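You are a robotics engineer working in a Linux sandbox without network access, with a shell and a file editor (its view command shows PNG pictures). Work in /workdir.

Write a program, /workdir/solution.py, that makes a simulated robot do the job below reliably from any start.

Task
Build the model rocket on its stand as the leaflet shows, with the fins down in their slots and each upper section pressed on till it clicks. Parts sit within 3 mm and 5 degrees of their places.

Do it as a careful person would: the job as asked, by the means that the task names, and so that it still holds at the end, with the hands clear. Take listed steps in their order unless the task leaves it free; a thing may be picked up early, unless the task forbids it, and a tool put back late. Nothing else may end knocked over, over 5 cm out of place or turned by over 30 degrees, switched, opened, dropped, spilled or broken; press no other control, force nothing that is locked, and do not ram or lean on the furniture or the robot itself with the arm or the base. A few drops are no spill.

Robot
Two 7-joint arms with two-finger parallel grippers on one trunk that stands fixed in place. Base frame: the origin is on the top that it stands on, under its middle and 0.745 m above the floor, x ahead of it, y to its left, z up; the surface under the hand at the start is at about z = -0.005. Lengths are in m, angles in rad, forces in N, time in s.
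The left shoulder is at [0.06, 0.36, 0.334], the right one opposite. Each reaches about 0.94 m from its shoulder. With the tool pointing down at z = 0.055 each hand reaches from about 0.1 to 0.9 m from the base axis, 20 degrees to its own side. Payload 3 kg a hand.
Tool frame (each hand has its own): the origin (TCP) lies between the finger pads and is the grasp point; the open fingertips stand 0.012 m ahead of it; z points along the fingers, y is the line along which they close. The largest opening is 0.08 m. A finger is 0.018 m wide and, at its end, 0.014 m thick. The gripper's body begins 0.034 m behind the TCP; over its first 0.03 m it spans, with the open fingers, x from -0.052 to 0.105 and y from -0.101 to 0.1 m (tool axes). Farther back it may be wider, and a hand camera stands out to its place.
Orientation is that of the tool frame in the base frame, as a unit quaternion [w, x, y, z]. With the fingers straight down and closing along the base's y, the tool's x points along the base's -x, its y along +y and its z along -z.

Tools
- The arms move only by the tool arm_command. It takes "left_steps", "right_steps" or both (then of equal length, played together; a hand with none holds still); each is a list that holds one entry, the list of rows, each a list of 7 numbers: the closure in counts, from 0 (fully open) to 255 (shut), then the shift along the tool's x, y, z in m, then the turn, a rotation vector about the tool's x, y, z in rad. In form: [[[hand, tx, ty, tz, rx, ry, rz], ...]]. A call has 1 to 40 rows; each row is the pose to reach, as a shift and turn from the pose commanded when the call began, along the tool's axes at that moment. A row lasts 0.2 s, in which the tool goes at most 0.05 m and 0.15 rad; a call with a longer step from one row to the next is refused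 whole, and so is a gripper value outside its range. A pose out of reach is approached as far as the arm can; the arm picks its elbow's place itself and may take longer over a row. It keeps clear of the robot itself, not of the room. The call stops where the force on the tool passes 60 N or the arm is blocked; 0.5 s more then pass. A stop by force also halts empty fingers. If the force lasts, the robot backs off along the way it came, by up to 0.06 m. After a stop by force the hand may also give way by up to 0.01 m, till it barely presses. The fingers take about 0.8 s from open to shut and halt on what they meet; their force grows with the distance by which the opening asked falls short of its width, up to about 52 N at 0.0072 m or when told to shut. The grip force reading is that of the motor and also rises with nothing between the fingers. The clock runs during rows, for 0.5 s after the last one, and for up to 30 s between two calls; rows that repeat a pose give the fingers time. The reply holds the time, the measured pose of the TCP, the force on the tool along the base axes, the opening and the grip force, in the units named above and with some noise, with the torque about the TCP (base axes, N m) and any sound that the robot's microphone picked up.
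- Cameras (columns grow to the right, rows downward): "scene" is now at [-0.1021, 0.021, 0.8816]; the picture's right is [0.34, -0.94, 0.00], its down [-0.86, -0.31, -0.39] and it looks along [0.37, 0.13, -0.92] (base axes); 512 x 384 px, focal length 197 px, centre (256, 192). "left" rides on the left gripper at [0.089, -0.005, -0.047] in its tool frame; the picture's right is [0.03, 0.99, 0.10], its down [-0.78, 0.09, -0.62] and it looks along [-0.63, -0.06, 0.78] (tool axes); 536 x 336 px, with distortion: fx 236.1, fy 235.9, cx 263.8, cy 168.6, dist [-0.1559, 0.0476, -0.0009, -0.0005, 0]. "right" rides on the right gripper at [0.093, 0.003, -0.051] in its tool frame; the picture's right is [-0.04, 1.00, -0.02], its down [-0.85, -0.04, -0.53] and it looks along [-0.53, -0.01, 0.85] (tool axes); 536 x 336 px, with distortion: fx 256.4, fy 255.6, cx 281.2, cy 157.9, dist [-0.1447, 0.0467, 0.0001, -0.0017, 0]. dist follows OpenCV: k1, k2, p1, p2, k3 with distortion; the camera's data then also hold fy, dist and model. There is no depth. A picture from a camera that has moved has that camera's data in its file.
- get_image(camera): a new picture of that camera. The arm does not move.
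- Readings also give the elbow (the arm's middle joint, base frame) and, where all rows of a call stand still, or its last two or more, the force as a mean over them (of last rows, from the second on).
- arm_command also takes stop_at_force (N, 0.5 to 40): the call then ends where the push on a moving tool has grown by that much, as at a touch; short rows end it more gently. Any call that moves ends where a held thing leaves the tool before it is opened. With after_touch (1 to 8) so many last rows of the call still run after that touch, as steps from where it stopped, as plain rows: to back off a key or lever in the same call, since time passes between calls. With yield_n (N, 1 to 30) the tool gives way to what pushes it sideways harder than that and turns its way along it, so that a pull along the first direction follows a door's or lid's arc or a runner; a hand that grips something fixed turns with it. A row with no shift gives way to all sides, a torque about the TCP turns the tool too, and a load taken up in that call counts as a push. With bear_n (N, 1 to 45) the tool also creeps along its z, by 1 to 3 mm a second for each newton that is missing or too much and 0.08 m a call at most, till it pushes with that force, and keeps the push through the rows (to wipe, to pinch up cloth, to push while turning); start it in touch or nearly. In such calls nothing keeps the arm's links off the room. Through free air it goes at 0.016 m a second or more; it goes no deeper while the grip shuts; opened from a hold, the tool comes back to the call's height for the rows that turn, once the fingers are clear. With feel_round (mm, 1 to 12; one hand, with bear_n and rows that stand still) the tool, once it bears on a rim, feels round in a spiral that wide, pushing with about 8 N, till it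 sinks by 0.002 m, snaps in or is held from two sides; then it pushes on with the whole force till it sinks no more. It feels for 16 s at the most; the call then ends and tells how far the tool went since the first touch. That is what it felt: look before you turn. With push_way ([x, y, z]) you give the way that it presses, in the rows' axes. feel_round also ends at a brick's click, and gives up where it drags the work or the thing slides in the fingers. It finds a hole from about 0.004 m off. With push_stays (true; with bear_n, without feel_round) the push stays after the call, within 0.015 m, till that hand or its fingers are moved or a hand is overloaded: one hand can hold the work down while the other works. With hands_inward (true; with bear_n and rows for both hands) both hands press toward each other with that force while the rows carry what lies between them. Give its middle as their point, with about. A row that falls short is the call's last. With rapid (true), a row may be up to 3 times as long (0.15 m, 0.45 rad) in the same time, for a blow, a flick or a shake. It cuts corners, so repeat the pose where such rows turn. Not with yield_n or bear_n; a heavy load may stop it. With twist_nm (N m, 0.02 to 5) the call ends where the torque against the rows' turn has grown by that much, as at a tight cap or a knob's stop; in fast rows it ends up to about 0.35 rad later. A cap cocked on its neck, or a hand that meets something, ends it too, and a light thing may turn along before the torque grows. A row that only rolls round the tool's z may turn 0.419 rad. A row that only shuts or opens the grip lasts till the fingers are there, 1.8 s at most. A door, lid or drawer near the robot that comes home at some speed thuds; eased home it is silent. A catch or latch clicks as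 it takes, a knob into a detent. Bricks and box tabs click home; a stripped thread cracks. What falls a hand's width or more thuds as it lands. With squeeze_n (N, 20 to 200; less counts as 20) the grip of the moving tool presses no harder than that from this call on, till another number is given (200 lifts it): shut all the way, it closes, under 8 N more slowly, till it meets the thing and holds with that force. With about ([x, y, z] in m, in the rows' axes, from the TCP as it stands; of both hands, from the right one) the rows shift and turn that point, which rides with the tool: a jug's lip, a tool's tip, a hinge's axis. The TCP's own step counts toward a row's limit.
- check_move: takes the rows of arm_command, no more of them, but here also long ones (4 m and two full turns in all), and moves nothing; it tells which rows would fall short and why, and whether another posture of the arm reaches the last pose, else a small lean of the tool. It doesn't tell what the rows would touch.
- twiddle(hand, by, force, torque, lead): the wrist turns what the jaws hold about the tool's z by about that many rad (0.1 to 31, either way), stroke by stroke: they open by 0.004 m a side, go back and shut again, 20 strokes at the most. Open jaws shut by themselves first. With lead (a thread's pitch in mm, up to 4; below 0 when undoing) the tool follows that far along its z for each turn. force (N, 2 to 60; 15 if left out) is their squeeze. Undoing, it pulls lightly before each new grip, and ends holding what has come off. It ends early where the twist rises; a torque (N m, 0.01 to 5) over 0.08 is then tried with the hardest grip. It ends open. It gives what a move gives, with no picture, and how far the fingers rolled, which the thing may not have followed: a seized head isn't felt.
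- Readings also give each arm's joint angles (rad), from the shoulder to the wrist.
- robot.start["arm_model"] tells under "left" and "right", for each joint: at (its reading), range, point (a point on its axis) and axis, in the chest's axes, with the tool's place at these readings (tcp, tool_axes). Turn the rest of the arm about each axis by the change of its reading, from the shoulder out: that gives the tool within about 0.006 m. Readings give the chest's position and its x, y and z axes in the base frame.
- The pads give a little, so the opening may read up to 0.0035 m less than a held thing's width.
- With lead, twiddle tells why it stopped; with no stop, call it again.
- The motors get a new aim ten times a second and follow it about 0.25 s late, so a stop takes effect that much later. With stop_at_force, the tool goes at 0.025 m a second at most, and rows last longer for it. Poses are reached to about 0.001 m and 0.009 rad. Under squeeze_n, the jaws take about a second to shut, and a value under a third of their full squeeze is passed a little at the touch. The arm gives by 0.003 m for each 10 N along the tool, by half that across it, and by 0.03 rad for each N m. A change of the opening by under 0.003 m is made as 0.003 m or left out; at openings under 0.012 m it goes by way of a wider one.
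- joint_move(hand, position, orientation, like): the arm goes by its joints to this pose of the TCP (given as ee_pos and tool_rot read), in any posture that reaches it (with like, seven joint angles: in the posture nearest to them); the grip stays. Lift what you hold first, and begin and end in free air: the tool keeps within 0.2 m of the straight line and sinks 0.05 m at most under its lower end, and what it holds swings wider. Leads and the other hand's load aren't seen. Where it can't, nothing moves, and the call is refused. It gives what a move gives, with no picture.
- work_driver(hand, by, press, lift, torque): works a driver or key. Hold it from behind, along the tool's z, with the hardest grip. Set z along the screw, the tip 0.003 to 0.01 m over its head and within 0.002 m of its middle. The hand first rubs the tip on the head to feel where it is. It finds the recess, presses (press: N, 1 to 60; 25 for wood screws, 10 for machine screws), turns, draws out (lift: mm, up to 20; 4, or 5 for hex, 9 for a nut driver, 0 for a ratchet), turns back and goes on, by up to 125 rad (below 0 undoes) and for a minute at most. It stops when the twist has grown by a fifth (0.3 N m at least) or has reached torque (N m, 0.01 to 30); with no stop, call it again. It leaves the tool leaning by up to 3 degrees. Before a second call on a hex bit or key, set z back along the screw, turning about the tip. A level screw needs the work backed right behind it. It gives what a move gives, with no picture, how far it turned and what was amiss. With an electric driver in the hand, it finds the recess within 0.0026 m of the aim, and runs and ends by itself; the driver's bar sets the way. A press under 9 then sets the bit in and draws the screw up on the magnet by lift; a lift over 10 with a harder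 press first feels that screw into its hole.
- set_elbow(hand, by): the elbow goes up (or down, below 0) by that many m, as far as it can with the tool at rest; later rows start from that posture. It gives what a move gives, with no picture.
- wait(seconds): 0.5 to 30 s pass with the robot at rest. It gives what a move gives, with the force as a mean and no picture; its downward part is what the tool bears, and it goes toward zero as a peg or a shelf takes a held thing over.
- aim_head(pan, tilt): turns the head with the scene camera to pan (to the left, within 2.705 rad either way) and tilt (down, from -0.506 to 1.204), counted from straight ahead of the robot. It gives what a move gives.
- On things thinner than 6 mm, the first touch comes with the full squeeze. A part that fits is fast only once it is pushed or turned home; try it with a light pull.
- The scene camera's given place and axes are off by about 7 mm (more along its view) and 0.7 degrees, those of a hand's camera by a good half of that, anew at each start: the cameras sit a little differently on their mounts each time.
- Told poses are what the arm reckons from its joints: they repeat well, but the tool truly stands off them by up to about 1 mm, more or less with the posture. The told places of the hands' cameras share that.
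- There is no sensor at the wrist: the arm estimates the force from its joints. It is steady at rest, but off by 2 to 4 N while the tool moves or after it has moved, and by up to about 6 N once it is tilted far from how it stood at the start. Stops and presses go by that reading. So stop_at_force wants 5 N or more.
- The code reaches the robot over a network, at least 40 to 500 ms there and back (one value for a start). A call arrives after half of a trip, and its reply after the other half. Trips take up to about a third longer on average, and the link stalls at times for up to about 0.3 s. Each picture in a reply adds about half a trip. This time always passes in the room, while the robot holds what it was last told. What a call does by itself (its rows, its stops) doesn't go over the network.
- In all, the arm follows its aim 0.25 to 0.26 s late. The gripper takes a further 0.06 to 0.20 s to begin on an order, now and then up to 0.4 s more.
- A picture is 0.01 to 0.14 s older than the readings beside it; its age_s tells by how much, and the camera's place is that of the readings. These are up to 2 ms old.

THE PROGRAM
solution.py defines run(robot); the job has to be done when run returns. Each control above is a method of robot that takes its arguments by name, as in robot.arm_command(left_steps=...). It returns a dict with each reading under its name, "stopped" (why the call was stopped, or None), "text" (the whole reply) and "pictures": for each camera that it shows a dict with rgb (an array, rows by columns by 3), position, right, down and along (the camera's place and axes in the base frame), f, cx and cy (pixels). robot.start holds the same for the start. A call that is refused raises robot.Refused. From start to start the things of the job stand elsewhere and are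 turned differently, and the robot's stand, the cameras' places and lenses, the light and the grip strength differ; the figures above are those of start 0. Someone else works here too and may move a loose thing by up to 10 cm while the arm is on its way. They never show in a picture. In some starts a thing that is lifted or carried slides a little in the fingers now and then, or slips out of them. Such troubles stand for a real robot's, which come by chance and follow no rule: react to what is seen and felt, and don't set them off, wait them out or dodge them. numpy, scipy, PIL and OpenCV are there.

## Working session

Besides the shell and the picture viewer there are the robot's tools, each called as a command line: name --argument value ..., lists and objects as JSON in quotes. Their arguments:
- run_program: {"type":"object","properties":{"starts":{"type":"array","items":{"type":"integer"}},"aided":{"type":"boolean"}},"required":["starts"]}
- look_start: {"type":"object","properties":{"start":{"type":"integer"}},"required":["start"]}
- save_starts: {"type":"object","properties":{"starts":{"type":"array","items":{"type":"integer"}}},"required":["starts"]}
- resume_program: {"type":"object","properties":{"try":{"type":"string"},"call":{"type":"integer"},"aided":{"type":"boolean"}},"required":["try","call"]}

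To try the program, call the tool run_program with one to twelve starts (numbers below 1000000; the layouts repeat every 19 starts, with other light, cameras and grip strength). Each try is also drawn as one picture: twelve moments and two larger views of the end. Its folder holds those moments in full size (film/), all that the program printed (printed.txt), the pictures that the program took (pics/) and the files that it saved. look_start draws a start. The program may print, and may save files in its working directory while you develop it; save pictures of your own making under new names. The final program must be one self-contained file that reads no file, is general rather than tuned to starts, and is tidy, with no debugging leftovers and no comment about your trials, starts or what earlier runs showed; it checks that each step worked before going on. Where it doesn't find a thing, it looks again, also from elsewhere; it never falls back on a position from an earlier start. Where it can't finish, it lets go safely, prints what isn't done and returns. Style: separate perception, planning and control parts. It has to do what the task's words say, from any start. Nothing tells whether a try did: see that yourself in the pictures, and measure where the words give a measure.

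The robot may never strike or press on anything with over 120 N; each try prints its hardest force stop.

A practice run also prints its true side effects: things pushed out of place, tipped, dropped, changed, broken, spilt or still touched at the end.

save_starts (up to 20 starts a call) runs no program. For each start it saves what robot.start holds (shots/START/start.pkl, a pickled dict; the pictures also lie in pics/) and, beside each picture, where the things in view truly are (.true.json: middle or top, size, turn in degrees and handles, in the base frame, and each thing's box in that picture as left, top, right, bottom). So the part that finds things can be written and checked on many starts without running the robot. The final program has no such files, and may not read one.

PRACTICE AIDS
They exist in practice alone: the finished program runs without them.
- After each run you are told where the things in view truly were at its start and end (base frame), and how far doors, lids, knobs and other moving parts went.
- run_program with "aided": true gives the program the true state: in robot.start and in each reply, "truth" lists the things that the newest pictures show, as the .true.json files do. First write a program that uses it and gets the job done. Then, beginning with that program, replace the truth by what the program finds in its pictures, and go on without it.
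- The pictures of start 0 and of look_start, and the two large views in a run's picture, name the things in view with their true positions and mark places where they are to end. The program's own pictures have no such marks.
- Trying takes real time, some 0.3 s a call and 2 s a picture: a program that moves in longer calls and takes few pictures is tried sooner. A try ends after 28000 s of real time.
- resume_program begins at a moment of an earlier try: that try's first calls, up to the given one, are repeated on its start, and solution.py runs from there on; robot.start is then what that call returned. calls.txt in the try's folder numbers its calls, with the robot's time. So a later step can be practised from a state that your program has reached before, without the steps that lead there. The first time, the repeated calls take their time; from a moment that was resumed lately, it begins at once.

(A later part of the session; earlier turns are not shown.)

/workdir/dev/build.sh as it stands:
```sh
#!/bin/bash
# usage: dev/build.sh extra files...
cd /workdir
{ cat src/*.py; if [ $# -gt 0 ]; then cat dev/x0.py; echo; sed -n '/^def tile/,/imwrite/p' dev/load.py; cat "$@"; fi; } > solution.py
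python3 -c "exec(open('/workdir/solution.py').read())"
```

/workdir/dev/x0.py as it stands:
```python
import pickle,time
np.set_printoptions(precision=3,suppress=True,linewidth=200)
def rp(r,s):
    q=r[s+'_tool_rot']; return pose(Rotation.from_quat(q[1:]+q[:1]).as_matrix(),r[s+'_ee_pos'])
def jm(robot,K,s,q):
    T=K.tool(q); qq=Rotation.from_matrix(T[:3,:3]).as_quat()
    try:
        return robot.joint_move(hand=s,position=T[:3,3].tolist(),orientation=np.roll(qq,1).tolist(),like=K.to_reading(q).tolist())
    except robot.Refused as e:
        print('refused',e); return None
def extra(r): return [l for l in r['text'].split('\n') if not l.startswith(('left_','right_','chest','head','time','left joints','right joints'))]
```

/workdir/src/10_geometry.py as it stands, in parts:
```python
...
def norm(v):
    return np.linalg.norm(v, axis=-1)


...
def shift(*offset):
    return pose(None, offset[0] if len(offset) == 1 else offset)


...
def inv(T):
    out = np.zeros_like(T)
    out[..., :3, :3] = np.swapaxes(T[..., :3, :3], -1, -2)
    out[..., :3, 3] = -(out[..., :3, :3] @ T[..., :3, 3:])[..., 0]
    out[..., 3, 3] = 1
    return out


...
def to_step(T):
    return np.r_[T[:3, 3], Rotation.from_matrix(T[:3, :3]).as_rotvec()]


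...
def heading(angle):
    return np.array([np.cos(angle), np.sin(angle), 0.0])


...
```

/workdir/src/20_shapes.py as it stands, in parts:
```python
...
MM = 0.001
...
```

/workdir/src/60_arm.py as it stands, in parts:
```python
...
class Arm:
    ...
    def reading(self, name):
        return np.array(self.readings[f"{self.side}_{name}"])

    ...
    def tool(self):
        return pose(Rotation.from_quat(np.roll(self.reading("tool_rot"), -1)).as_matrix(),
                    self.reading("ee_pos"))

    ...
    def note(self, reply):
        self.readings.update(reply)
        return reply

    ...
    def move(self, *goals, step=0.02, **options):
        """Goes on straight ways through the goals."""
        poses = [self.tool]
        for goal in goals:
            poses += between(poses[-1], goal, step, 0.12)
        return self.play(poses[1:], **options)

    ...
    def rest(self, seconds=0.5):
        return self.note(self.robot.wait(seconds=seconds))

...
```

View /workdir/runs/011_start0/fit0.png

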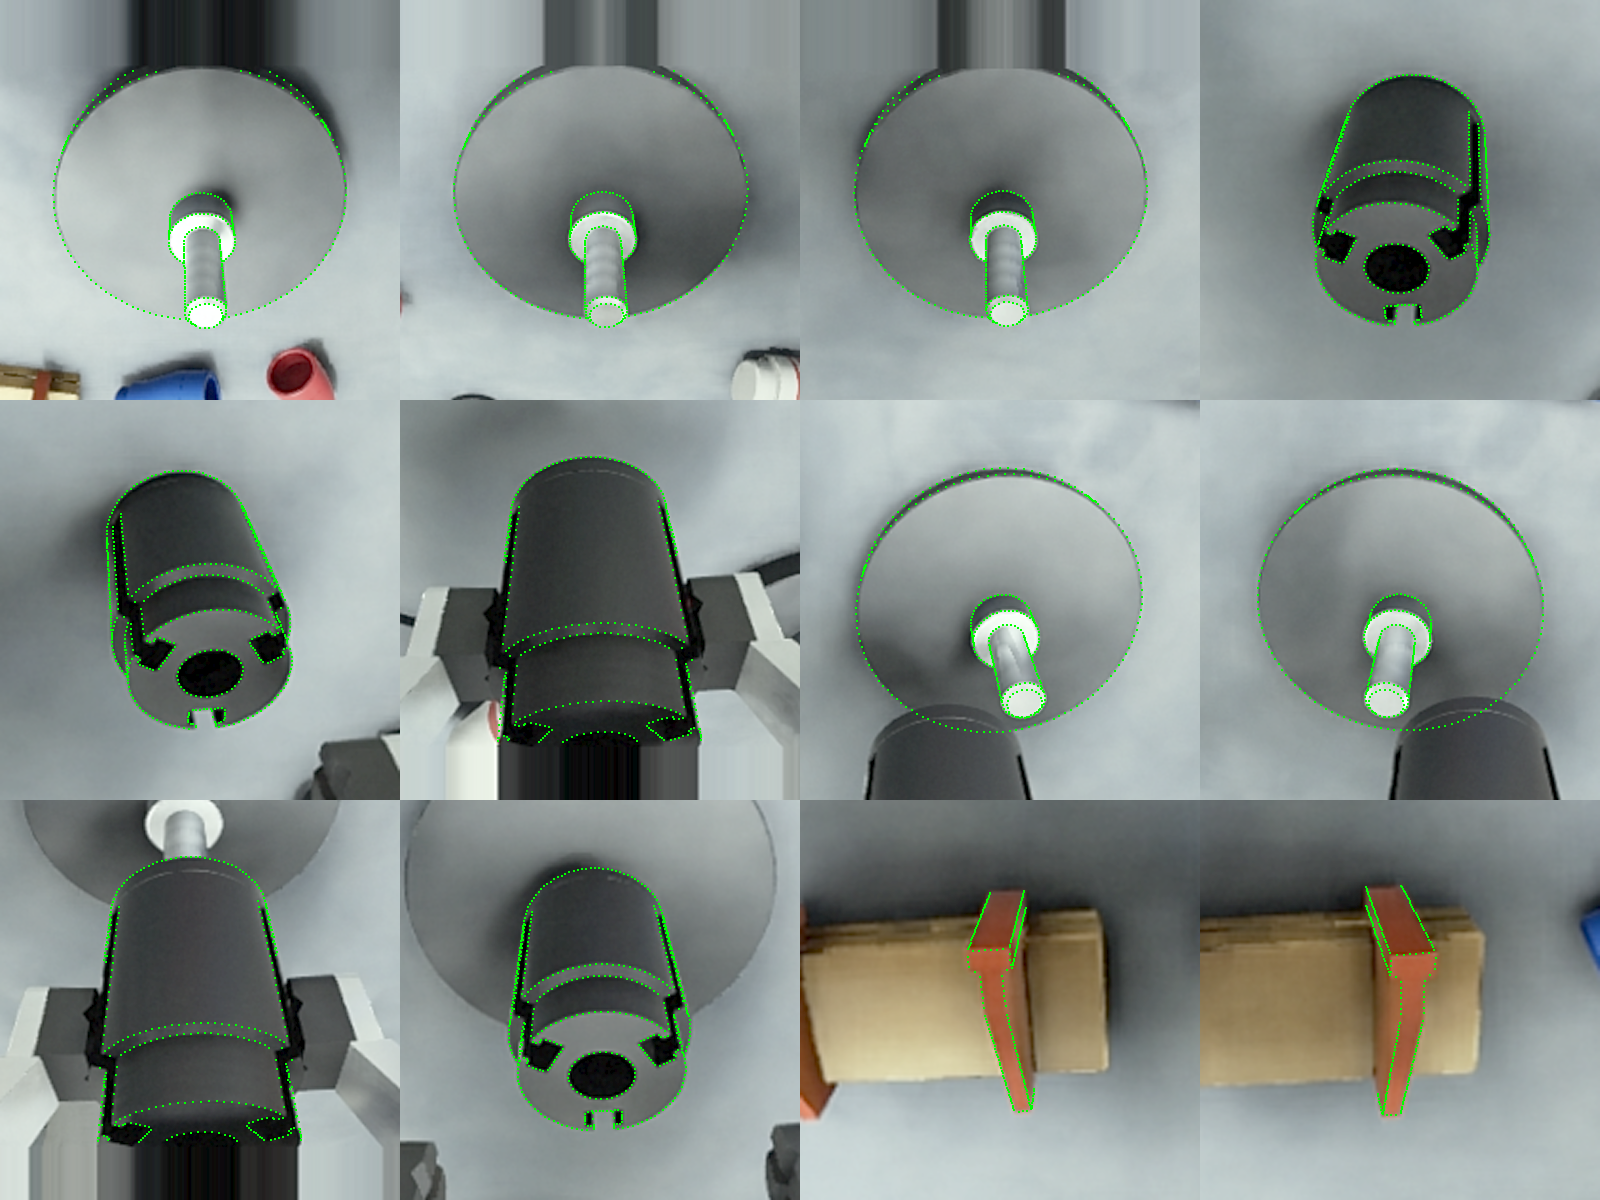

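```bash
cd /workdir && cat > dev/r0.py <<'E'
class RArm(Arm):
    def __init__(self,robot,side):
        self.robot,self.side,self.readings=robot,side,dict(robot.start); self.opening=0; self.rest()
    def say(a,tag):
        r=a.readings; print(tag,'t%.1f'%r['time_s'],(np.r_[(a.tool[:3,3]-a.T0[:3,3]),to_step(a.tool@inv(a.T0))[3:]]*1000).round(1),'F',a.force,'M',a.reading('wrist_torque'),'w',a.width,[l[:400] for l in extra(r) if not l.startswith('stopped in')],'STOP' if r['stopped'] else '')
    def truth(a):
        r=a.robot.get_image(camera=a.side); print('    ',[(t['name'][-4:],t['centre'],t['yaw'],t['tilt']) for t in r['truth'] if t['name'][-4:] in('tube',' bay','cone',' fin',' can')])
E
cat > dev/r1.py <<'E'
def run(robot):
    a=RArm(robot,'right'); a.T0=a.tool; a.say('start'); a.truth()
    for f in (15,20,25,30,35,40):
        a.move(shift(0,0,-.025)@a.tool,step=.001,stop_at_force=f); a.say('press %d'%f); a.truth()
    a.move(shift(0,0,.004)@a.tool,step=.001,stop_at_force=6); a.say('pull'); a.truth()
E
dev/build.sh dev/r0.py dev/r1.py
```

```text
(no output)
```

resume_program --try "011_start0" --call 199 --aided true

```text
start 0: the program ran to its end; ended at 243 s after 16 calls; force stops 0; side effects: rk tube is still touched; picture: runs/012_start0/film.png
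truly, at the start (base frame, m): rocket stand middle [0.243, 0.085, 0.029], turned -99.0 degrees; fin can middle [0.314, 0.251, 0.023], turned 119.0 degrees; rocket fin middle [0.368, -0.014, 0.021], turned -15.0 degrees; body tube middle [0.107, 0.194, 0.015], turned -9.0 degrees; payload bay middle [0.369, 0.06, 0.013], turned -77.0 degrees; nose cone middle [0.371, 0.148, 0.008], turned 31.0 degrees; leaflet middle [0.568, 0.413, 0.117], turned 85.0 degrees; leaflet middle [0.559, -0.007, 0.117], turned -94.0 degrees; leaflet middle [0.479, -0.475, 0.117], turned -95.0 degrees; deck nut middle [0.731, -0.201, 0.002], turned 125.0 degrees; fin holder middle [0.356, -0.063, 0.003], turned -105.0 degrees; deck nut middle [0.81, -0.222, 0.002], turned 63.0 degrees; planet carrier middle [0.334, -0.424, 0.007], turned -124.0 degrees; flight camera middle [0.779, 0.348, 0.006], turned 16.0 degrees
truly, at the end (base frame, m): rocket stand middle [0.243, 0.085, 0.029], turned -99.0 degrees; fin can middle [0.244, 0.085, 0.057], turned 120.0 degrees; rocket fin middle [0.184, 0.238, 0.014], turned 121.0 degrees; rocket fin middle [0.274, 0.068, 0.053], turned -30.0 degrees; body tube middle [0.244, 0.085, 0.12], turned 60.0 degrees; payload bay middle [0.369, 0.06, 0.013], turned -77.0 degrees; nose cone middle [0.371, 0.148, 0.008], turned 31.0 degrees; fin holder middle [0.356, -0.063, 0.003], turned -105.0 degrees; leaflet middle [0.559, -0.007, 0.117], turned -94.0 degrees
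 0.23 -0.23] w 0.0392 [] STOP
     [(' can', [0.244, 0.086, 0.053], 120.0, 0), (' fin', [0.184, 0.238, 0.014], 121.0, 0), (' fin', [0.274, 0.068, 0.05], -30.0, 1), ('tube', [0.244, 0.086, 0.118], 60.0, 0), (' bay', [0.369, 0.06, 0.013], -77.0, 100), ('cone', [0.371, 0.148, 0.008], 31.0, 94)]
press 20 t227.8 [0.1 0.1 0.  0.3 3.3 3.4] F [ 2.8  0.6 -0.3] M [-0.21  0.32 -0.37] w 0.0392 [] STOP
     [(' can', [0.244, 0.086, 0.053], 120.0, 0), (' fin', [0.184, 0.238, 0.014], 121.0, 0), (' fin', [0.274, 0.068, 0.05], -30.0, 1), ('tube', [0.244, 0.086, 0.118], 60.0, 0), (' bay', [0.369, 0.06, 0.013], -77.0, 100), ('cone', [0.371, 0.148, 0.008], 31.0, 94)]
press 25 t230.5 [ 0.2 -0.4  0.   1.5  2.9  0.2] F [4.1 1.7 0.4] M [-0.13  0.35 -0.45] w 0.0392 [] STOP
     [(' can', [0.244, 0.086, 0.053], 120.0, 0), (' fin', [0.184, 0.238, 0.014], 121.0, 0), (' fin', [0.274, 0.068, 0.05], -30.0, 1), ('tube', [0.244, 0.085, 0.118], 60.0, 1), (' bay', [0.369, 0.06, 0.013], -77.0, 100), ('cone', [0.371, 0.148, 0.008], 31.0, 94)]
press 30 t233.6 [ 0.1  0.4 -0.1 -7.5  6.   1.5] F [3.7 1.5 1.4] M [-0.09  0.25 -0.44] w 0.0392 [] STOP
     [(' can', [0.244, 0.086, 0.053], 121.0, 0), (' fin', [0.184, 0.238, 0.014], 121.0, 0), (' fin', [0.274, 0.068, 0.05], -29.0, 1), ('tube', [0.244, 0.086, 0.118], 60.0, 0), (' bay', [0.369, 0.06, 0.013], -77.0, 100), ('cone', [0.371, 0.148, 0.008], 31.0, 94)]
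press 35 t237.1 [-0.1  0.1 -0.7 -4.   4.   5.5] F [ 4.   1.7 -2. ] M [ 0.04  0.28 -0.4 ] w 0.0392 ['heard: snap'] STOP
     [(' can', [0.244, 0.086, 0.054], 121.0, 0), (' fin', [0.184, 0.238, 0.014], 121.0, 0), (' fin', [0.274, 0.068, 0.05], -29.0, 1), ('tube', [0.244, 0.086, 0.117], 60.0, 0), (' bay', [0.369, 0.06, 0.013], -77.0, 100), ('cone', [0.371, 0.148, 0.008], 31.0, 94)]
press 40 t240.8 [-0.2 -0.2 -1.  -3.7  3.   0.7] F [ 3.   1.8 -0.4] M [-0.06  0.31 -0.31] w 0.0392 [] STOP
     [(' can', [0.244, 0.086, 0.053], 120.0, 0), (' fin', [0.184, 0.238, 0.014], 121.0, 0), (' fin', [0.274, 0.068, 0.05], -30.0, 1), ('tube', [0.244, 0.085, 0.117], 60.0, 0), (' bay', [0.369, 0.06, 0.013], -77.0, 100), ('cone', [0.371, 0.148, 0.008], 31.0, 94)]
pull t242.6 [-0.1 -0.6  2.7 -3.7  3.   0.7] F [ 2.9  2.  -2.2] M [-0.03  0.32 -0.42] w 0.0392 [] 
     [(' can', [0.244, 0.085, 0.057], 120.0, 0), (' fin', [0.184, 0.238, 0.014], 121.0, 0), (' fin', [0.274, 0.068, 0.053], -30.0, 1), ('tube', [0.244, 0.085, 0.12], 60.0, 0), (' bay', [0.369, 0.06, 0.013], -77.0, 100), ('cone', [0.371, 0.148, 0.008], 31.0, 94)]
```

```bash
cd /workdir && cat > dev/r1.py <<'E'
def run(robot):
    a=RArm(robot,'right'); a.T0=a.tool; a.say('start'); print(a.readings['text']); print([k for k in a.readings]); a.truth()
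    p=robot.get_image(camera='right')['pictures']['right']; print({k:v for k,v in p.items() if k!='rgb'})
    R=a.tool[:3,:3]
    def rel(*vs,**k): a.note(robot.arm_command(right_steps=[[[255]+(R.T@np.array(v)*.001).tolist()+[0,0,0] for v in vs]],**k))
    rng=np.random.default_rng(1)
    a.note(robot.arm_command(right_steps=[[[255,0,0,0,0,0,0]]*10],bear_n=8,feel_round=3,push_way=(R.T@[0,0,-1]).tolist())); a.say('feel'); a.truth()
    C=a.tool.copy(); C[2,3]=a.T0[2,3]; a.T0=C
    for k in range(8):
        a.move(shift(0,0,C[2,3]+.008-a.tool[2,3])@a.tool,step=.005)
        d=heading(k*np.pi/4)*1.3*MM
        a.move(shift(d+[0,0,.006])@C); a.say('above %d'%k)
        rel(*[(0,0,-z) for z in range(1,15)],stop_at_force=6); a.say('touch')
        if a.readings['stopped']:
            a.note(robot.arm_command(right_steps=[[[255,0,0,0,0,0,0]]*10],bear_n=8,feel_round=3,push_way=(R.T@[0,0,-1]).tolist())); a.say('feel')
        a.truth()
    print(' '*2500)
E
dev/build.sh dev/r0.py dev/r1.py
```

```text
(no output)
```

resume_program --try "011_start0" --call 91 --aided true

```text
start 0: the program ran to its end; ended at 262 s after 45 calls; force stops 0; side effects: rk fin0 is still touched; picture: runs/013_start0/film.png
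truly, at the start (base frame, m): rocket stand middle [0.243, 0.085, 0.029], turned -99.0 degrees; fin can middle [0.314, 0.251, 0.023], turned 119.0 degrees; rocket fin middle [0.368, -0.014, 0.021], turned -15.0 degrees; body tube middle [0.107, 0.194, 0.015], turned -9.0 degrees; payload bay middle [0.369, 0.06, 0.013], turned -77.0 degrees; nose cone middle [0.371, 0.148, 0.008], turned 31.0 degrees; leaflet middle [0.568, 0.413, 0.117], turned 85.0 degrees; leaflet middle [0.559, -0.007, 0.117], turned -94.0 degrees; leaflet middle [0.479, -0.475, 0.117], turned -95.0 degrees; deck nut middle [0.731, -0.201, 0.002], turned 125.0 degrees; fin holder middle [0.356, -0.063, 0.003], turned -105.0 degrees; deck nut middle [0.81, -0.222, 0.002], turned 63.0 degrees; planet carrier middle [0.334, -0.424, 0.007], turned -124.0 degrees; flight camera middle [0.779, 0.348, 0.006], turned 16.0 degrees
truly, at the end (base frame, m): rocket stand middle [0.243, 0.084, 0.029], turned -99.0 degrees; fin can middle [0.242, 0.084, 0.054], turned 124.0 degrees; rocket fin middle [0.24, 0.119, 0.049], turned 94.0 degrees; body tube middle [0.107, 0.194, 0.015], turned -9.0 degrees; payload bay middle [0.369, 0.06, 0.013], turned -77.0 degrees; nose cone middle [0.371, 0.148, 0.008], turned 31.0 degrees; fin holder middle [0.356, -0.062, 0.003], turned -105.0 degrees; leaflet middle [0.559, -0.007, 0.117], turned -94.0 degrees; leaflet middle [0.568, 0.413, 0.117], turned 85.0 degrees
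```

```bash
cd /workdir && cut -c1-700 runs/013_start0/printed.txt | sed 's/  */ /g'
```

```text
start t107.1 [0. 0. 0. 0. 0. 0.] F [0.4 1. 0.1] M [ 0.1 0. -0.09] w 0.0033 [] 
time_s: 107.1
left_ee_pos: [0.0944, 0.8372, 0.5053]
left_tool_rot: [0.002, -0.679, 0.734, -0.002]
left_ft_force: [-2.1, 0.2, 0.4]
left_mean force: [-2.05, 0.2, 0.44]
left_wrist_torque: [-0.05, -0.43, -0.13]
left_width: 0.0799
left_grasp_force: 0.1
left_joint angles: [-1.468, -0.251, -0.028, 1.901, -0.002, 1.492, -0.002]
left_elbow: [0.0581, 0.362, 0.6609]
right_ee_pos: [0.2426, 0.121, 0.1088]
right_tool_rot: [0.058, 0.708, -0.702, 0.048]
right_ft_force: [0.4, 1.0, 0.1]
right_mean force: [0.41, 1.05, -0.01]
right_wrist_torque: [0.1, 0.0, -0.09]
right_width: 0.0033
right_grasp_force: 51.7
right_joint angles: [0.405, 0.483, 0.805, 2.213, -0.55, 0.813, 0.021]
right_elbow: [0.2179, -0.227, 0.587]
chest position: [-0.0001, 0.0002, 0.3341]
chest axes: [[1.0, 0.0, 0.0], [0.0, 1.0, 0.0], [0.0, 0.0, 1.0]]
head pan, tilt: [0.002, 1.15]
['stopped', 'text', 'time_s', 'left_ee_pos', 'left_tool_rot', 'left_ft_force', 'left_mean force', 'left_wrist_torque', 'left_width', 'left_grasp_force', 'left_joint angles', 'left_elbow', 'right_ee_pos', 'right_tool_rot', 'right_ft_force', 'right_mean force', 'right_wrist_torque', 'right_width', 'right_grasp_force', 'right_joint angles', 'right_elbow', 'chest position', 'chest axes', 'head pan, tilt', 'truth', 'pictures', 'arm_model']
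 [(' can', [0.244, 0.085, 0.053], 120.0, 0), (' fin', [0.243, 0.121, 0.101], 91.0, 1), ('tube', [0.107, 0.194, 0.015], -9.0, 90), (' bay', [0.369, 0.06, 0.013], -77.0, 100), ('cone', [0.371, 0.148, 0.008], 31.0, 94)]
{'position': array([0.241, 0.037, 0.173]), 'right': array([-0.999, 0.034, 0.025]), 'down': array([0.04 , 0.917, 0.396]), 'along': array([-0.009, 0.397, -0.918]), 'f': 256.4, 'cx': 281.2, 'cy': 157.9, 'fy': 255.6, 'dist': array([-0.145, 0.047, 0. , -0.002, 0. ]), 'model': 'radial', 'age_s': 0.014}
feel t116.8 [ -1.3 -0.8 -50.9 -22.6 1.4 19.9] F [0.4 1.1 0.1] M [0.06 0.06 0.07] w 0.0033 ['the right tool went since the first touch: [-0.0016, -0.0012, -0.0511]'] STOP
 [(' can', [0.243, 0.086, 0.054], 127.0, 1), (' fin', [0.241, 0.121, 0.05], 92.0, 1), ('tube', [0.107, 0.194, 0.015], -9.0, 90), (' bay', [0.369, 0.06, 0.013], -77.0, 100), ('cone', [0.371, 0.148, 0.008], 31.0, 94)]
above 0 t120.7 [1.2 0.4 6.3 0. 0. 0. ] F [ 0.5 -0.7 -1.3] M [ 0.11 -0.06 -0.29] w 0.0033 [] 
touch t123.3 [ 1.9 0.1 -0.5 0. 0. 0. ] F [ 1. -0.6 -0.3] M [ 0.21 0.01 -0.12] w 0.0033 [] STOP
feel t135.6 [ -0.1 0.3 -51.3 -22.4 2.5 32.6] F [0.7 1.1 0. ] M [ 0.05 0.06 -0.1 ] w 0.0033 ['the right tool went since the first touch: [-0.002, -0.0002, -0.0511]'] STOP
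 [(' can', [0.243, 0.086, 0.054], 124.0, 1), (' fin', [0.241, 0.121, 0.049], 94.0, 3), ('tube', [0.107, 0.194, 0.015], -9.0, 90), (' bay', [0.369, 0.06, 0.013], -77.0, 100), ('cone', [0.371, 0.148, 0.008], 31.0, 94)]
above 1 t139.6 [1. 0.6 6.2 1.5 1.8 4.1] F [ 1. 0.7 -1.1] M [ 0.02 0.06 -0.17] w 0.0033 [] 
touch t142.1 [ 1.1 1.5 -0.3 -1.4 1.6 2.7] F [0.3 0.3 0.2] M [ 0.12 -0.03 -0.06] w 0.0033 [] STOP
feel t156.6 [ -1.8 0.3 -51.4 -23.7 -3.9 73. ] F [ 0.8 0.2 -0.1] M [ 0.12 -0.05 -0.11] w 0.0033 ['the right tool went since the first touch: [-0.0031, -0.0013, -0.051]'] STOP
 [(' can', [0.243, 0.086, 0.054], 126.0, 1), (' fin', [0.239, 0.12, 0.049], 96.0, 3), ('tube', [0.107, 0.194, 0.015], -9.0, 90), (' bay', [0.369, 0.06, 0.013], -77.0, 100), ('cone', [0.371, 0.148, 0.008], 31.0, 94)]
above 2 t160.6 [ 0. 1.9 6.4 0.2 -5.3 4.7] F [ 1.5 0.2 -1.1] M [ 0.03 0.07 -0.06] w 0.0033 [] 
touch t163.2 [ 0.3 1.9 -0.3 0.2 -5.3 4.7] F [1.1 0.1 0.2] M [ 0.13 0.11 -0.03] w 0.0033 [] STOP
feel t176.5 [ 0.1 0.2 -51.4 -14. -0.7 27.1] F [ 0.5 -0.5 0.8] M [ 0.14 0.03 -0.06] w 0.0033 ['the right tool went since the first touch: [-0.0004, -0.0019, -0.0509]'] STOP
 [(' can', [0.243, 0.085, 0.054], 124.0, 1), (' fin', [0.241, 0.121, 0.049], 93.0, 2), ('tube', [0.107, 0.194, 0.015], -9.0, 90), (' bay', [0.369, 0.06, 0.013], -77.0, 100), ('cone', [0.371, 0.148, 0.008], 31.0, 94)]
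above 3 t180.6 [-1.5 1.1 6.7 -2.7 0.1 1.4] F [ 0.9 0. -1. ] M [ 0.18 0. -0.09] w 0.0033 [] 
touch t183.2 [-1.6 1.9 -0.3 -5.5 0. 1.4] F [0.3 0.5 0.5] M [ 0.09 0.04 -0.03] w 0.0033 [] STOP
feel t192.1 [ 0.7 -0.1 -51.2 -12.6 -4.2 3.3] F [ 0.4 1.1 -0.3] M [ 0.05 0.04 -0.05] w 0.0033 ['the right tool went since the first touch: [0.0024, -0.0018, -0.0508]'] STOP
 [(' can', [0.243, 0.085, 0.054], 122.0, 1), (' fin', [0.242, 0.12, 0.049], 92.0, 2), ('tube', [0.107, 0.194, 0.015], -9.0, 90), (' bay', [0.369, 0.06, 0.013], -77.0, 100), ('cone', [0.371, 0.148, 0.008], 31.0, 94)]
above 4 t196.1 [-1.1 0.1 5.8 1.6 -3.8 4.6] F [ 0.9 0.5 -0.9] M [ 0.21 0.13 -0.19] w 0.0033 [] 
touch t198.6 [-1.8 -0.5 -0.2 1.6 -3.8 4.6] F [ 0.9 1.2 -0.3] M [-0.04 0.13 -0.23] w 0.0033 [] STOP
feel t207.3 [ 0.7 -0.1 -51. -5.5 -2.8 1.7] F [0.4 1.1 0.6] M [ 0.11 0.05 -0.09] w 0.0033 ['the right tool went since the first touch: [0.0023, -0.0006, -0.0507]'] STOP
 [(' can', [0.243, 0.085, 0.054], 123.0, 1), (' fin', [0.242, 0.12, 0.05], 92.0, 2), ('tube', [0.107, 0.194, 0.015], -9.0, 90), (' bay', [0.369, 0.06, 0.013], -77.0, 100), ('cone', [0.371, 0.148, 0.008], 31.0, 94)]
above 5 t211.2 [-0.6 -1. 5.9 -4.1 -1.4 1.5] F [ 1.2 1.4 -1.3] M [-0.03 0.05 -0.2 ] w 0.0033 [] 
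touch t213.7 [-1.1 -0.3 -0.4 -4.1 -1.4 1.5] F [0.4 1.5 0.3] M [-0.02 0.02 -0.12] w 0.0033 [] STOP
feel t224.7 [ -5.1 -0.9 -6.1 -27.9 -1.9 81.3] F [0.9 0.6 0.1] M [ 0.15 -0.1 0. ] w 0.0033 ['the right tool went since the first touch: [-0.0044, -0.0005, -0.0058]'] STOP
 [(' can', [0.242, 0.084, 0.054], 132.0, 1), (' fin', [0.236, 0.119, 0.095], 97.0, 3), ('tube', [0.107, 0.194, 0.015], -9.0, 90), (' bay', [0.369, 0.06, 0.013], -77.0, 100), ('cone', [0.371, 0.148, 0.008], 31.0, 94)]
above 6 t226.9 [-0.3 -1.1 6.2 -1.3 -4.2 0.4] F [ 0.6 -0.1 -1.2] M [ 0.07 0. -0.08] w 0.0033 [] 
touch t229.8 [-0.4 -0.7 -0.4 -1.3 -4.2 0.4] F [ 1.2 0. -0.4] M [ 0.15 0.06 -0.14] w 0.0033 [] STOP
feel t243.0 [ -1.5 -0.8 -51.5 -25.1 -11. 40.9] F [ 0.6 -0.7 -0.4] M [ 0.16 -0.03 -0.01] w 0.0033 ['the right tool went since the first touch: [-0.001, -0.0004, -0.0511]'] STOP
 [(' can', [0.242, 0.085, 0.054], 124.0, 1), (' fin', [0.24, 0.12, 0.049], 94.0, 3), ('tube', [0.107, 0.194, 0.015], -9.0, 90), (' bay', [0.369, 0.06, 0.013], -77.0, 100), ('cone', [0.371, 0.148, 0.008], 31.0, 94)]
above 7 t247.0 [ 0.5 -0.8 5.9 3. -2.7 1.6] F [ 1.6 0.3 -0.9] M [ 0.15 0.13 -0.18] w 0.0033 [] 
touch t249.6 [ 0.9 -0.2 -0.4 3. -2.7 1.6] F [ 0.6 -0.1 0.3] M [ 0.22 0.02 -0.09] w 0.0033 [] STOP
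feel t261.6 [ -0.8 -1.1 -51.4 -18.1 -4.5 33.2] F [ 0.5 0.5 -0.1] M [ 0.09 0.01 -0.11] w 0.0033 ['the right tool went since the first touch: [-0.0022, -0.0009, -0.051]'] STOP
 [(' can', [0.242, 0.084, 0.054], 124.0, 1), (' fin', [0.24, 0.119, 0.049], 94.0, 2), ('tube', [0.107, 0.194, 0.015], -9.0, 90), (' bay', [0.369, 0.06, 0.013], -77.0, 100), ('cone', [0.371, 0.148, 0.008], 31.0, 94)]
 
```

```bash
cd /workdir && cat > dev/r1.py <<'E'
def run(robot):
    a=RArm(robot,'right'); a.T0=a.tool; a.say('start')
    p=robot.get_image(camera='right')['pictures']['right']; print(p['position'].tolist(),p['right'].tolist())
    R=a.tool[:3,:3]
    def rel(*vs,**k):
        a.note(robot.arm_command(right_steps=[[[255]+(R.T@np.array(v)*.001).tolist()+[0,0,0] for v in vs]],**k)); return ((a.tool[:3,3]-a.T0[:3,3])*1000).round(1)
    rng=np.random.default_rng(1)
    print(rel((0,0,2),(0,-3,2))); c=np.array([0,-3.,0])
    print(rel(*[(0,0,-z) for z in range(1,8)],stop_at_force=5))
    for name,up,amp in (('same',2,0),('up2',2,1),('up1',1,1),('up.4',.4,1)):
        E=[]; t=a.readings['time_s']
        for k in range(10):
            n=np.array([0,-3.,0])+np.r_[rng.uniform(-1,1,2),0]*amp; d=n-c; c=n
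            e=rel((0,0,up),d+[0,0,up],d+[0,0,up],*[d+[0,0,up-z] for z in range(1,9)],stop_at_force=5)-c; E.append(e)
        print(name,'dt',(a.readings['time_s']-t)/10,np.mean(E,0),np.std(E,0),np.round(E,1).tolist(),a.force); a.truth()
    for gain in (1,.6):
      E=[]
      for k in range(8):
        n=np.array([0,-3.,0])+np.r_[rng.uniform(-1,1,2),0.3]; L=[]
        e=rel((0,0,.6))-n
        for j in range(4):
            e=rel(-gain*e)-n; L.append(e.round(1).tolist())
            if norm(e[:2])<.2: break
        e=rel(*[(0,0,-z*.5) for z in range(1,12)],stop_at_force=5)-n; E.append(e); print('   ',L,e)
      print('loop',np.mean(E,0),np.std(E,0)); a.truth()
    print(' '*2500)
E
dev/build.sh dev/r0.py dev/r1.py
```

```text
(no output)
```

resume_program --try "011_start0" --call 91 --aided true

```text
start 0: the program crashed; ended at 199 s after 50 calls; force stops 0; side effects: rk fin0 is still touched; picture: runs/014_start0/film.png
truly, at the start (base frame, m): rocket stand middle [0.243, 0.085, 0.029], turned -99.0 degrees; fin can middle [0.314, 0.251, 0.023], turned 119.0 degrees; rocket fin middle [0.368, -0.014, 0.021], turned -15.0 degrees; body tube middle [0.107, 0.194, 0.015], turned -9.0 degrees; payload bay middle [0.369, 0.06, 0.013], turned -77.0 degrees; nose cone middle [0.371, 0.148, 0.008], turned 31.0 degrees; leaflet middle [0.568, 0.413, 0.117], turned 85.0 degrees; leaflet middle [0.559, -0.007, 0.117], turned -94.0 degrees; leaflet middle [0.479, -0.475, 0.117], turned -95.0 degrees; deck nut middle [0.731, -0.201, 0.002], turned 125.0 degrees; fin holder middle [0.356, -0.063, 0.003], turned -105.0 degrees; deck nut middle [0.81, -0.222, 0.002], turned 63.0 degrees; planet carrier middle [0.334, -0.424, 0.007], turned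 -124.0 degrees; flight camera middle [0.779, 0.348, 0.006], turned 16.0 degrees
truly, at the end (base frame, m): rocket stand middle [0.243, 0.085, 0.029], turned -99.0 degrees; fin can middle [0.243, 0.084, 0.053], turned 121.0 degrees; rocket fin middle [0.243, 0.119, 0.051], turned 91.0 degrees; body tube middle [0.107, 0.194, 0.015], turned -9.0 degrees; payload bay middle [0.369, 0.06, 0.013], turned -77.0 degrees; nose cone middle [0.371, 0.148, 0.008], turned 31.0 degrees; fin holder middle [0.356, -0.062, 0.003], turned -105.0 degrees; leaflet middle [0.559, -0.007, 0.117], turned -94.0 degrees; leaflet middle [0.568, 0.413, 0.117], turned 85.0 degrees
91.0, 1), ('tube', [0.107, 0.194, 0.015], -9.0, 90), (' bay', [0.369, 0.06, 0.013], -77.0, 100), ('cone', [0.371, 0.148, 0.008], 31.0, 94)]
up2 dt 2.419999999999999 [ -0.17    0.933 -16.5  ] [ 0.186  0.508 11.617] [[-0.2, 0.6, 0.3], [-0.2, 0.5, 0.1], [-0.0, 0.8, -6.3], [-0.1, 1.3, -11.2], [-0.0, 0.5, -17.9], [-0.2, 1.6, -15.8], [-0.5, 0.6, -21.8], [-0.1, 0.3, -27.6], [0.1, 1.2, -32.7], [-0.4, 1.9, -32.1]] [ 1.2  4.  -2. ]
     [(' can', [0.243, 0.085, 0.054], 123.0, 1), (' fin', [0.242, 0.12, 0.069], 91.0, 1), ('tube', [0.107, 0.194, 0.015], -9.0, 90), (' bay', [0.369, 0.06, 0.013], -77.0, 100), ('cone', [0.371, 0.148, 0.008], 31.0, 94)]
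up1 dt 2.2200000000000015 [ -0.126   1.    -48.71 ] [0.277 0.452 3.501] [[-0.6, 0.7, -39.4], [0.2, 1.3, -45.0], [-0.3, 1.1, -50.2], [-0.1, 1.1, -50.5], [-0.2, 1.2, -50.6], [0.0, 0.8, -50.3], [0.1, 1.1, -50.6], [0.3, 1.9, -49.5], [-0.4, 0.1, -50.5], [-0.4, 0.8, -50.5]] [-0.1  0.1  0.6]
     [(' can', [0.243, 0.084, 0.053], 121.0, 0), ('tube', [0.107, 0.194, 0.015], -9.0, 90), (' bay', [0.369, 0.06, 0.013], -77.0, 100), ('cone', [0.371, 0.148, 0.008], 31.0, 94)]
up.4 dt 1.9299999999999984 [ -0.052   0.781 -50.35 ] [0.352 0.503 0.157] [[0.6, 1.5, -50.0], [-0.2, 0.4, -50.5], [-0.5, 1.0, -50.4], [-0.1, 0.7, -50.6], [-0.3, 0.3, -50.4], [0.6, 0.9, -50.3], [-0.4, 1.0, -50.3], [0.1, 1.7, -50.2], [-0.0, 0.1, -50.4], [-0.3, 0.3, -50.4]] [ 0.5  0.  -0.1]
     [(' can', [0.243, 0.084, 0.053], 121.0, 0), ('tube', [0.107, 0.194, 0.015], -9.0, 90), (' bay', [0.369, 0.06, 0.013], -77.0, 100), ('cone', [0.371, 0.148, 0.008], 31.0, 94)]
Traceback (most recent call last):
  File "solution.py", line 1407, in run
    e=rel(-gain*e)-n; L.append(e.round(1).tolist())
      ~~~^^^^^^^^^
  File "solution.py", line 1391, in rel
    a.note(robot.arm_command(right_steps=[[[255]+(R.T@np.array(v)*.001).tolist()+[0,0,0] for v in vs]],**k)); return ((a.tool[:3,3]-a.T0[:3,3])*1000).round(1)
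           ~~~~~~~~~~~~~~~~~^^^^^^^^^^^^^^^^^^^^^^^^^^^^^^^^^^^^^^^^^^^^^^^^^^^^^^^^^^^^^^^^^^^^^^^^^^^^^^^
Refused: row 1 steps farther than a row can; nothing moved
```

```bash
cd /workdir && cut -c1-700 runs/014_start0/printed.txt | sed 's/  */ /g'
```

```text
start t107.1 [0. 0. 0. 0. 0. 0.] F [0.4 1. 0.1] M [ 0.1 0. -0.09] w 0.0033 [] 
[0.241, 0.037, 0.1731] [-0.9992, 0.0335, 0.0247]
[ 0.1 -2.7 1.7]
[ 0.2 -3.2 0.3]
same dt 2.2599999999999993 [0.28 0.47 0.02] [0.412 0.335 0.166] [[0.4, 0.0, 0.3], [0.5, 0.2, 0.3], [0.6, 0.5, 0.0], [0.7, 0.6, -0.1], [0.5, 1.0, -0.3], [0.2, 0.8, 0.0], [0.4, 0.0, 0.0], [0.5, 0.2, 0.0], [-0.6, 0.6, 0.0], [-0.4, 0.8, 0.0]] [ 0.3 1. -0.5]
 [(' can', [0.244, 0.085, 0.053], 120.0, 0), (' fin', [0.242, 0.119, 0.101], 91.0, 1), ('tube', [0.107, 0.194, 0.015], -9.0, 90), (' bay', [0.369, 0.06, 0.013], -77.0, 100), ('cone', [0.371, 0.148, 0.008], 31.0, 94)]
up2 dt 2.419999999999999 [ -0.17 0.933 -16.5 ] [ 0.186 0.508 11.617] [[-0.2, 0.6, 0.3], [-0.2, 0.5, 0.1], [-0.0, 0.8, -6.3], [-0.1, 1.3, -11.2], [-0.0, 0.5, -17.9], [-0.2, 1.6, -15.8], [-0.5, 0.6, -21.8], [-0.1, 0.3, -27.6], [0.1, 1.2, -32.7], [-0.4, 1.9, -32.1]] [ 1.2 4. -2. ]
 [(' can', [0.243, 0.085, 0.054], 123.0, 1), (' fin', [0.242, 0.12, 0.069], 91.0, 1), ('tube', [0.107, 0.194, 0.015], -9.0, 90), (' bay', [0.369, 0.06, 0.013], -77.0, 100), ('cone', [0.371, 0.148, 0.008], 31.0, 94)]
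up1 dt 2.2200000000000015 [ -0.126 1. -48.71 ] [0.277 0.452 3.501] [[-0.6, 0.7, -39.4], [0.2, 1.3, -45.0], [-0.3, 1.1, -50.2], [-0.1, 1.1, -50.5], [-0.2, 1.2, -50.6], [0.0, 0.8, -50.3], [0.1, 1.1, -50.6], [0.3, 1.9, -49.5], [-0.4, 0.1, -50.5], [-0.4, 0.8, -50.5]] [-0.1 0.1 0.6]
 [(' can', [0.243, 0.084, 0.053], 121.0, 0), ('tube', [0.107, 0.194, 0.015], -9.0, 90), (' bay', [0.369, 0.06, 0.013], -77.0, 100), ('cone', [0.371, 0.148, 0.008], 31.0, 94)]
up.4 dt 1.9299999999999984 [ -0.052 0.781 -50.35 ] [0.352 0.503 0.157] [[0.6, 1.5, -50.0], [-0.2, 0.4, -50.5], [-0.5, 1.0, -50.4], [-0.1, 0.7, -50.6], [-0.3, 0.3, -50.4], [0.6, 0.9, -50.3], [-0.4, 1.0, -50.3], [0.1, 1.7, -50.2], [-0.0, 0.1, -50.4], [-0.3, 0.3, -50.4]] [ 0.5 0. -0.1]
 [(' can', [0.243, 0.084, 0.053], 121.0, 0), ('tube', [0.107, 0.194, 0.015], -9.0, 90), (' bay', [0.369, 0.06, 0.013], -77.0, 100), ('cone', [0.371, 0.148, 0.008], 31.0, 94)]
Traceback (most recent call last):
 File "solution.py", line 1407, in run
 e=rel(-gain*e)-n; L.append(e.round(1).tolist())
 ~~~^^^^^^^^^
 File "solution.py", line 1391, in rel
 a.note(robot.arm_command(right_steps=[[[255]+(R.T@np.array(v)*.001).tolist()+[0,0,0] for v in vs]],**k)); return ((a.tool[:3,3]-a.T0[:3,3])*1000).round(1)
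 ~~~~~~~~~~~~~~~~~^^^^^^^^^^^^^^^^^^^^^^^^^^^^^^^^^^^^^^^^^^^^^^^^^^^^^^^^^^^^^^^^^^^^^^^^^^^^^^^
Refused: row 1 steps farther than a row can; nothing moved
```

```bash
cd /workdir && python3 - <<'E'
import json,glob,numpy as np
R={}
for s in range(20):
    T={}
    for f in glob.glob(f'shots/{s}/pics/*.true.json'):
        d=json.load(open(f)); d=d if isinstance(d,list) else d.get('things',d)
        for t in d: T[t['name']]=t
    if s==0: print(T['rocket stand'],T['fin can'],T['fin holder'])
    k=T['rocket stand']['size'][0]/0.12; fl=T['rocket stand']['foot_top_z'][0]
    for n in ('rocket stand','fin can','body tube','payload bay','nose cone','rocket fin'):
        if n in T: R.setdefault(n,[]).append(np.r_[T[n]['size'],np.array(T[n]['foot_top_z'])-fl,T[n]['centre'][2]-fl]/k*1000)
for n in R: print(n,len(R[n]),np.mean(R[n],0).round(2),np.std(R[n],0).round(2))
E
```

```text
{'name': 'rocket stand', 'centre': [0.243, 0.085, 0.029], 'size': [0.115, 0.115, 0.069], 'yaw': -99.0, 'tilt': 0, 'foot_top_z': [-0.005, 0.063]} {'name': 'fin can', 'centre': [0.314, 0.251, 0.023], 'size': [0.04, 0.04, 0.056], 'yaw': 119.0, 'tilt': 0, 'foot_top_z': [-0.005, 0.051]} {'name': 'fin holder', 'centre': [0.356, -0.063, 0.003], 'size': [0.139, 0.034, 0.017], 'yaw': -105.0, 'tilt': 0, 'foot_top_z': [-0.005, 0.012], 'box': [73, -3, 91, 1]}
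rocket stand 20 [120.   120.    72.04   0.    71.89  36.02] [0.   0.   0.3  0.   0.61 0.51]
fin can 20 [41.99 41.99 58.96  0.   58.95 29.5 ] [0.25 0.25 0.35 0.   0.35 0.38]
body tube 20 [41.99 41.99 97.11  0.   41.94 21.  ] [0.25 0.25 0.33 0.   0.31 0.41]
payload bay 20 [41.99 41.99 60.94 -6.92 45.13 19.15] [0.25 0.25 0.34 0.39 0.43 0.35]
nose cone 20 [32.14 32.14 65.72 -3.88 32.79 14.42] [0.29 0.29 0.28 0.31 0.39 0.53]
rocket fin 17 [50.7   7.75 39.96  7.98 48.06 27.99] [0.34 0.33 0.25 0.55 0.49 0.61]
```

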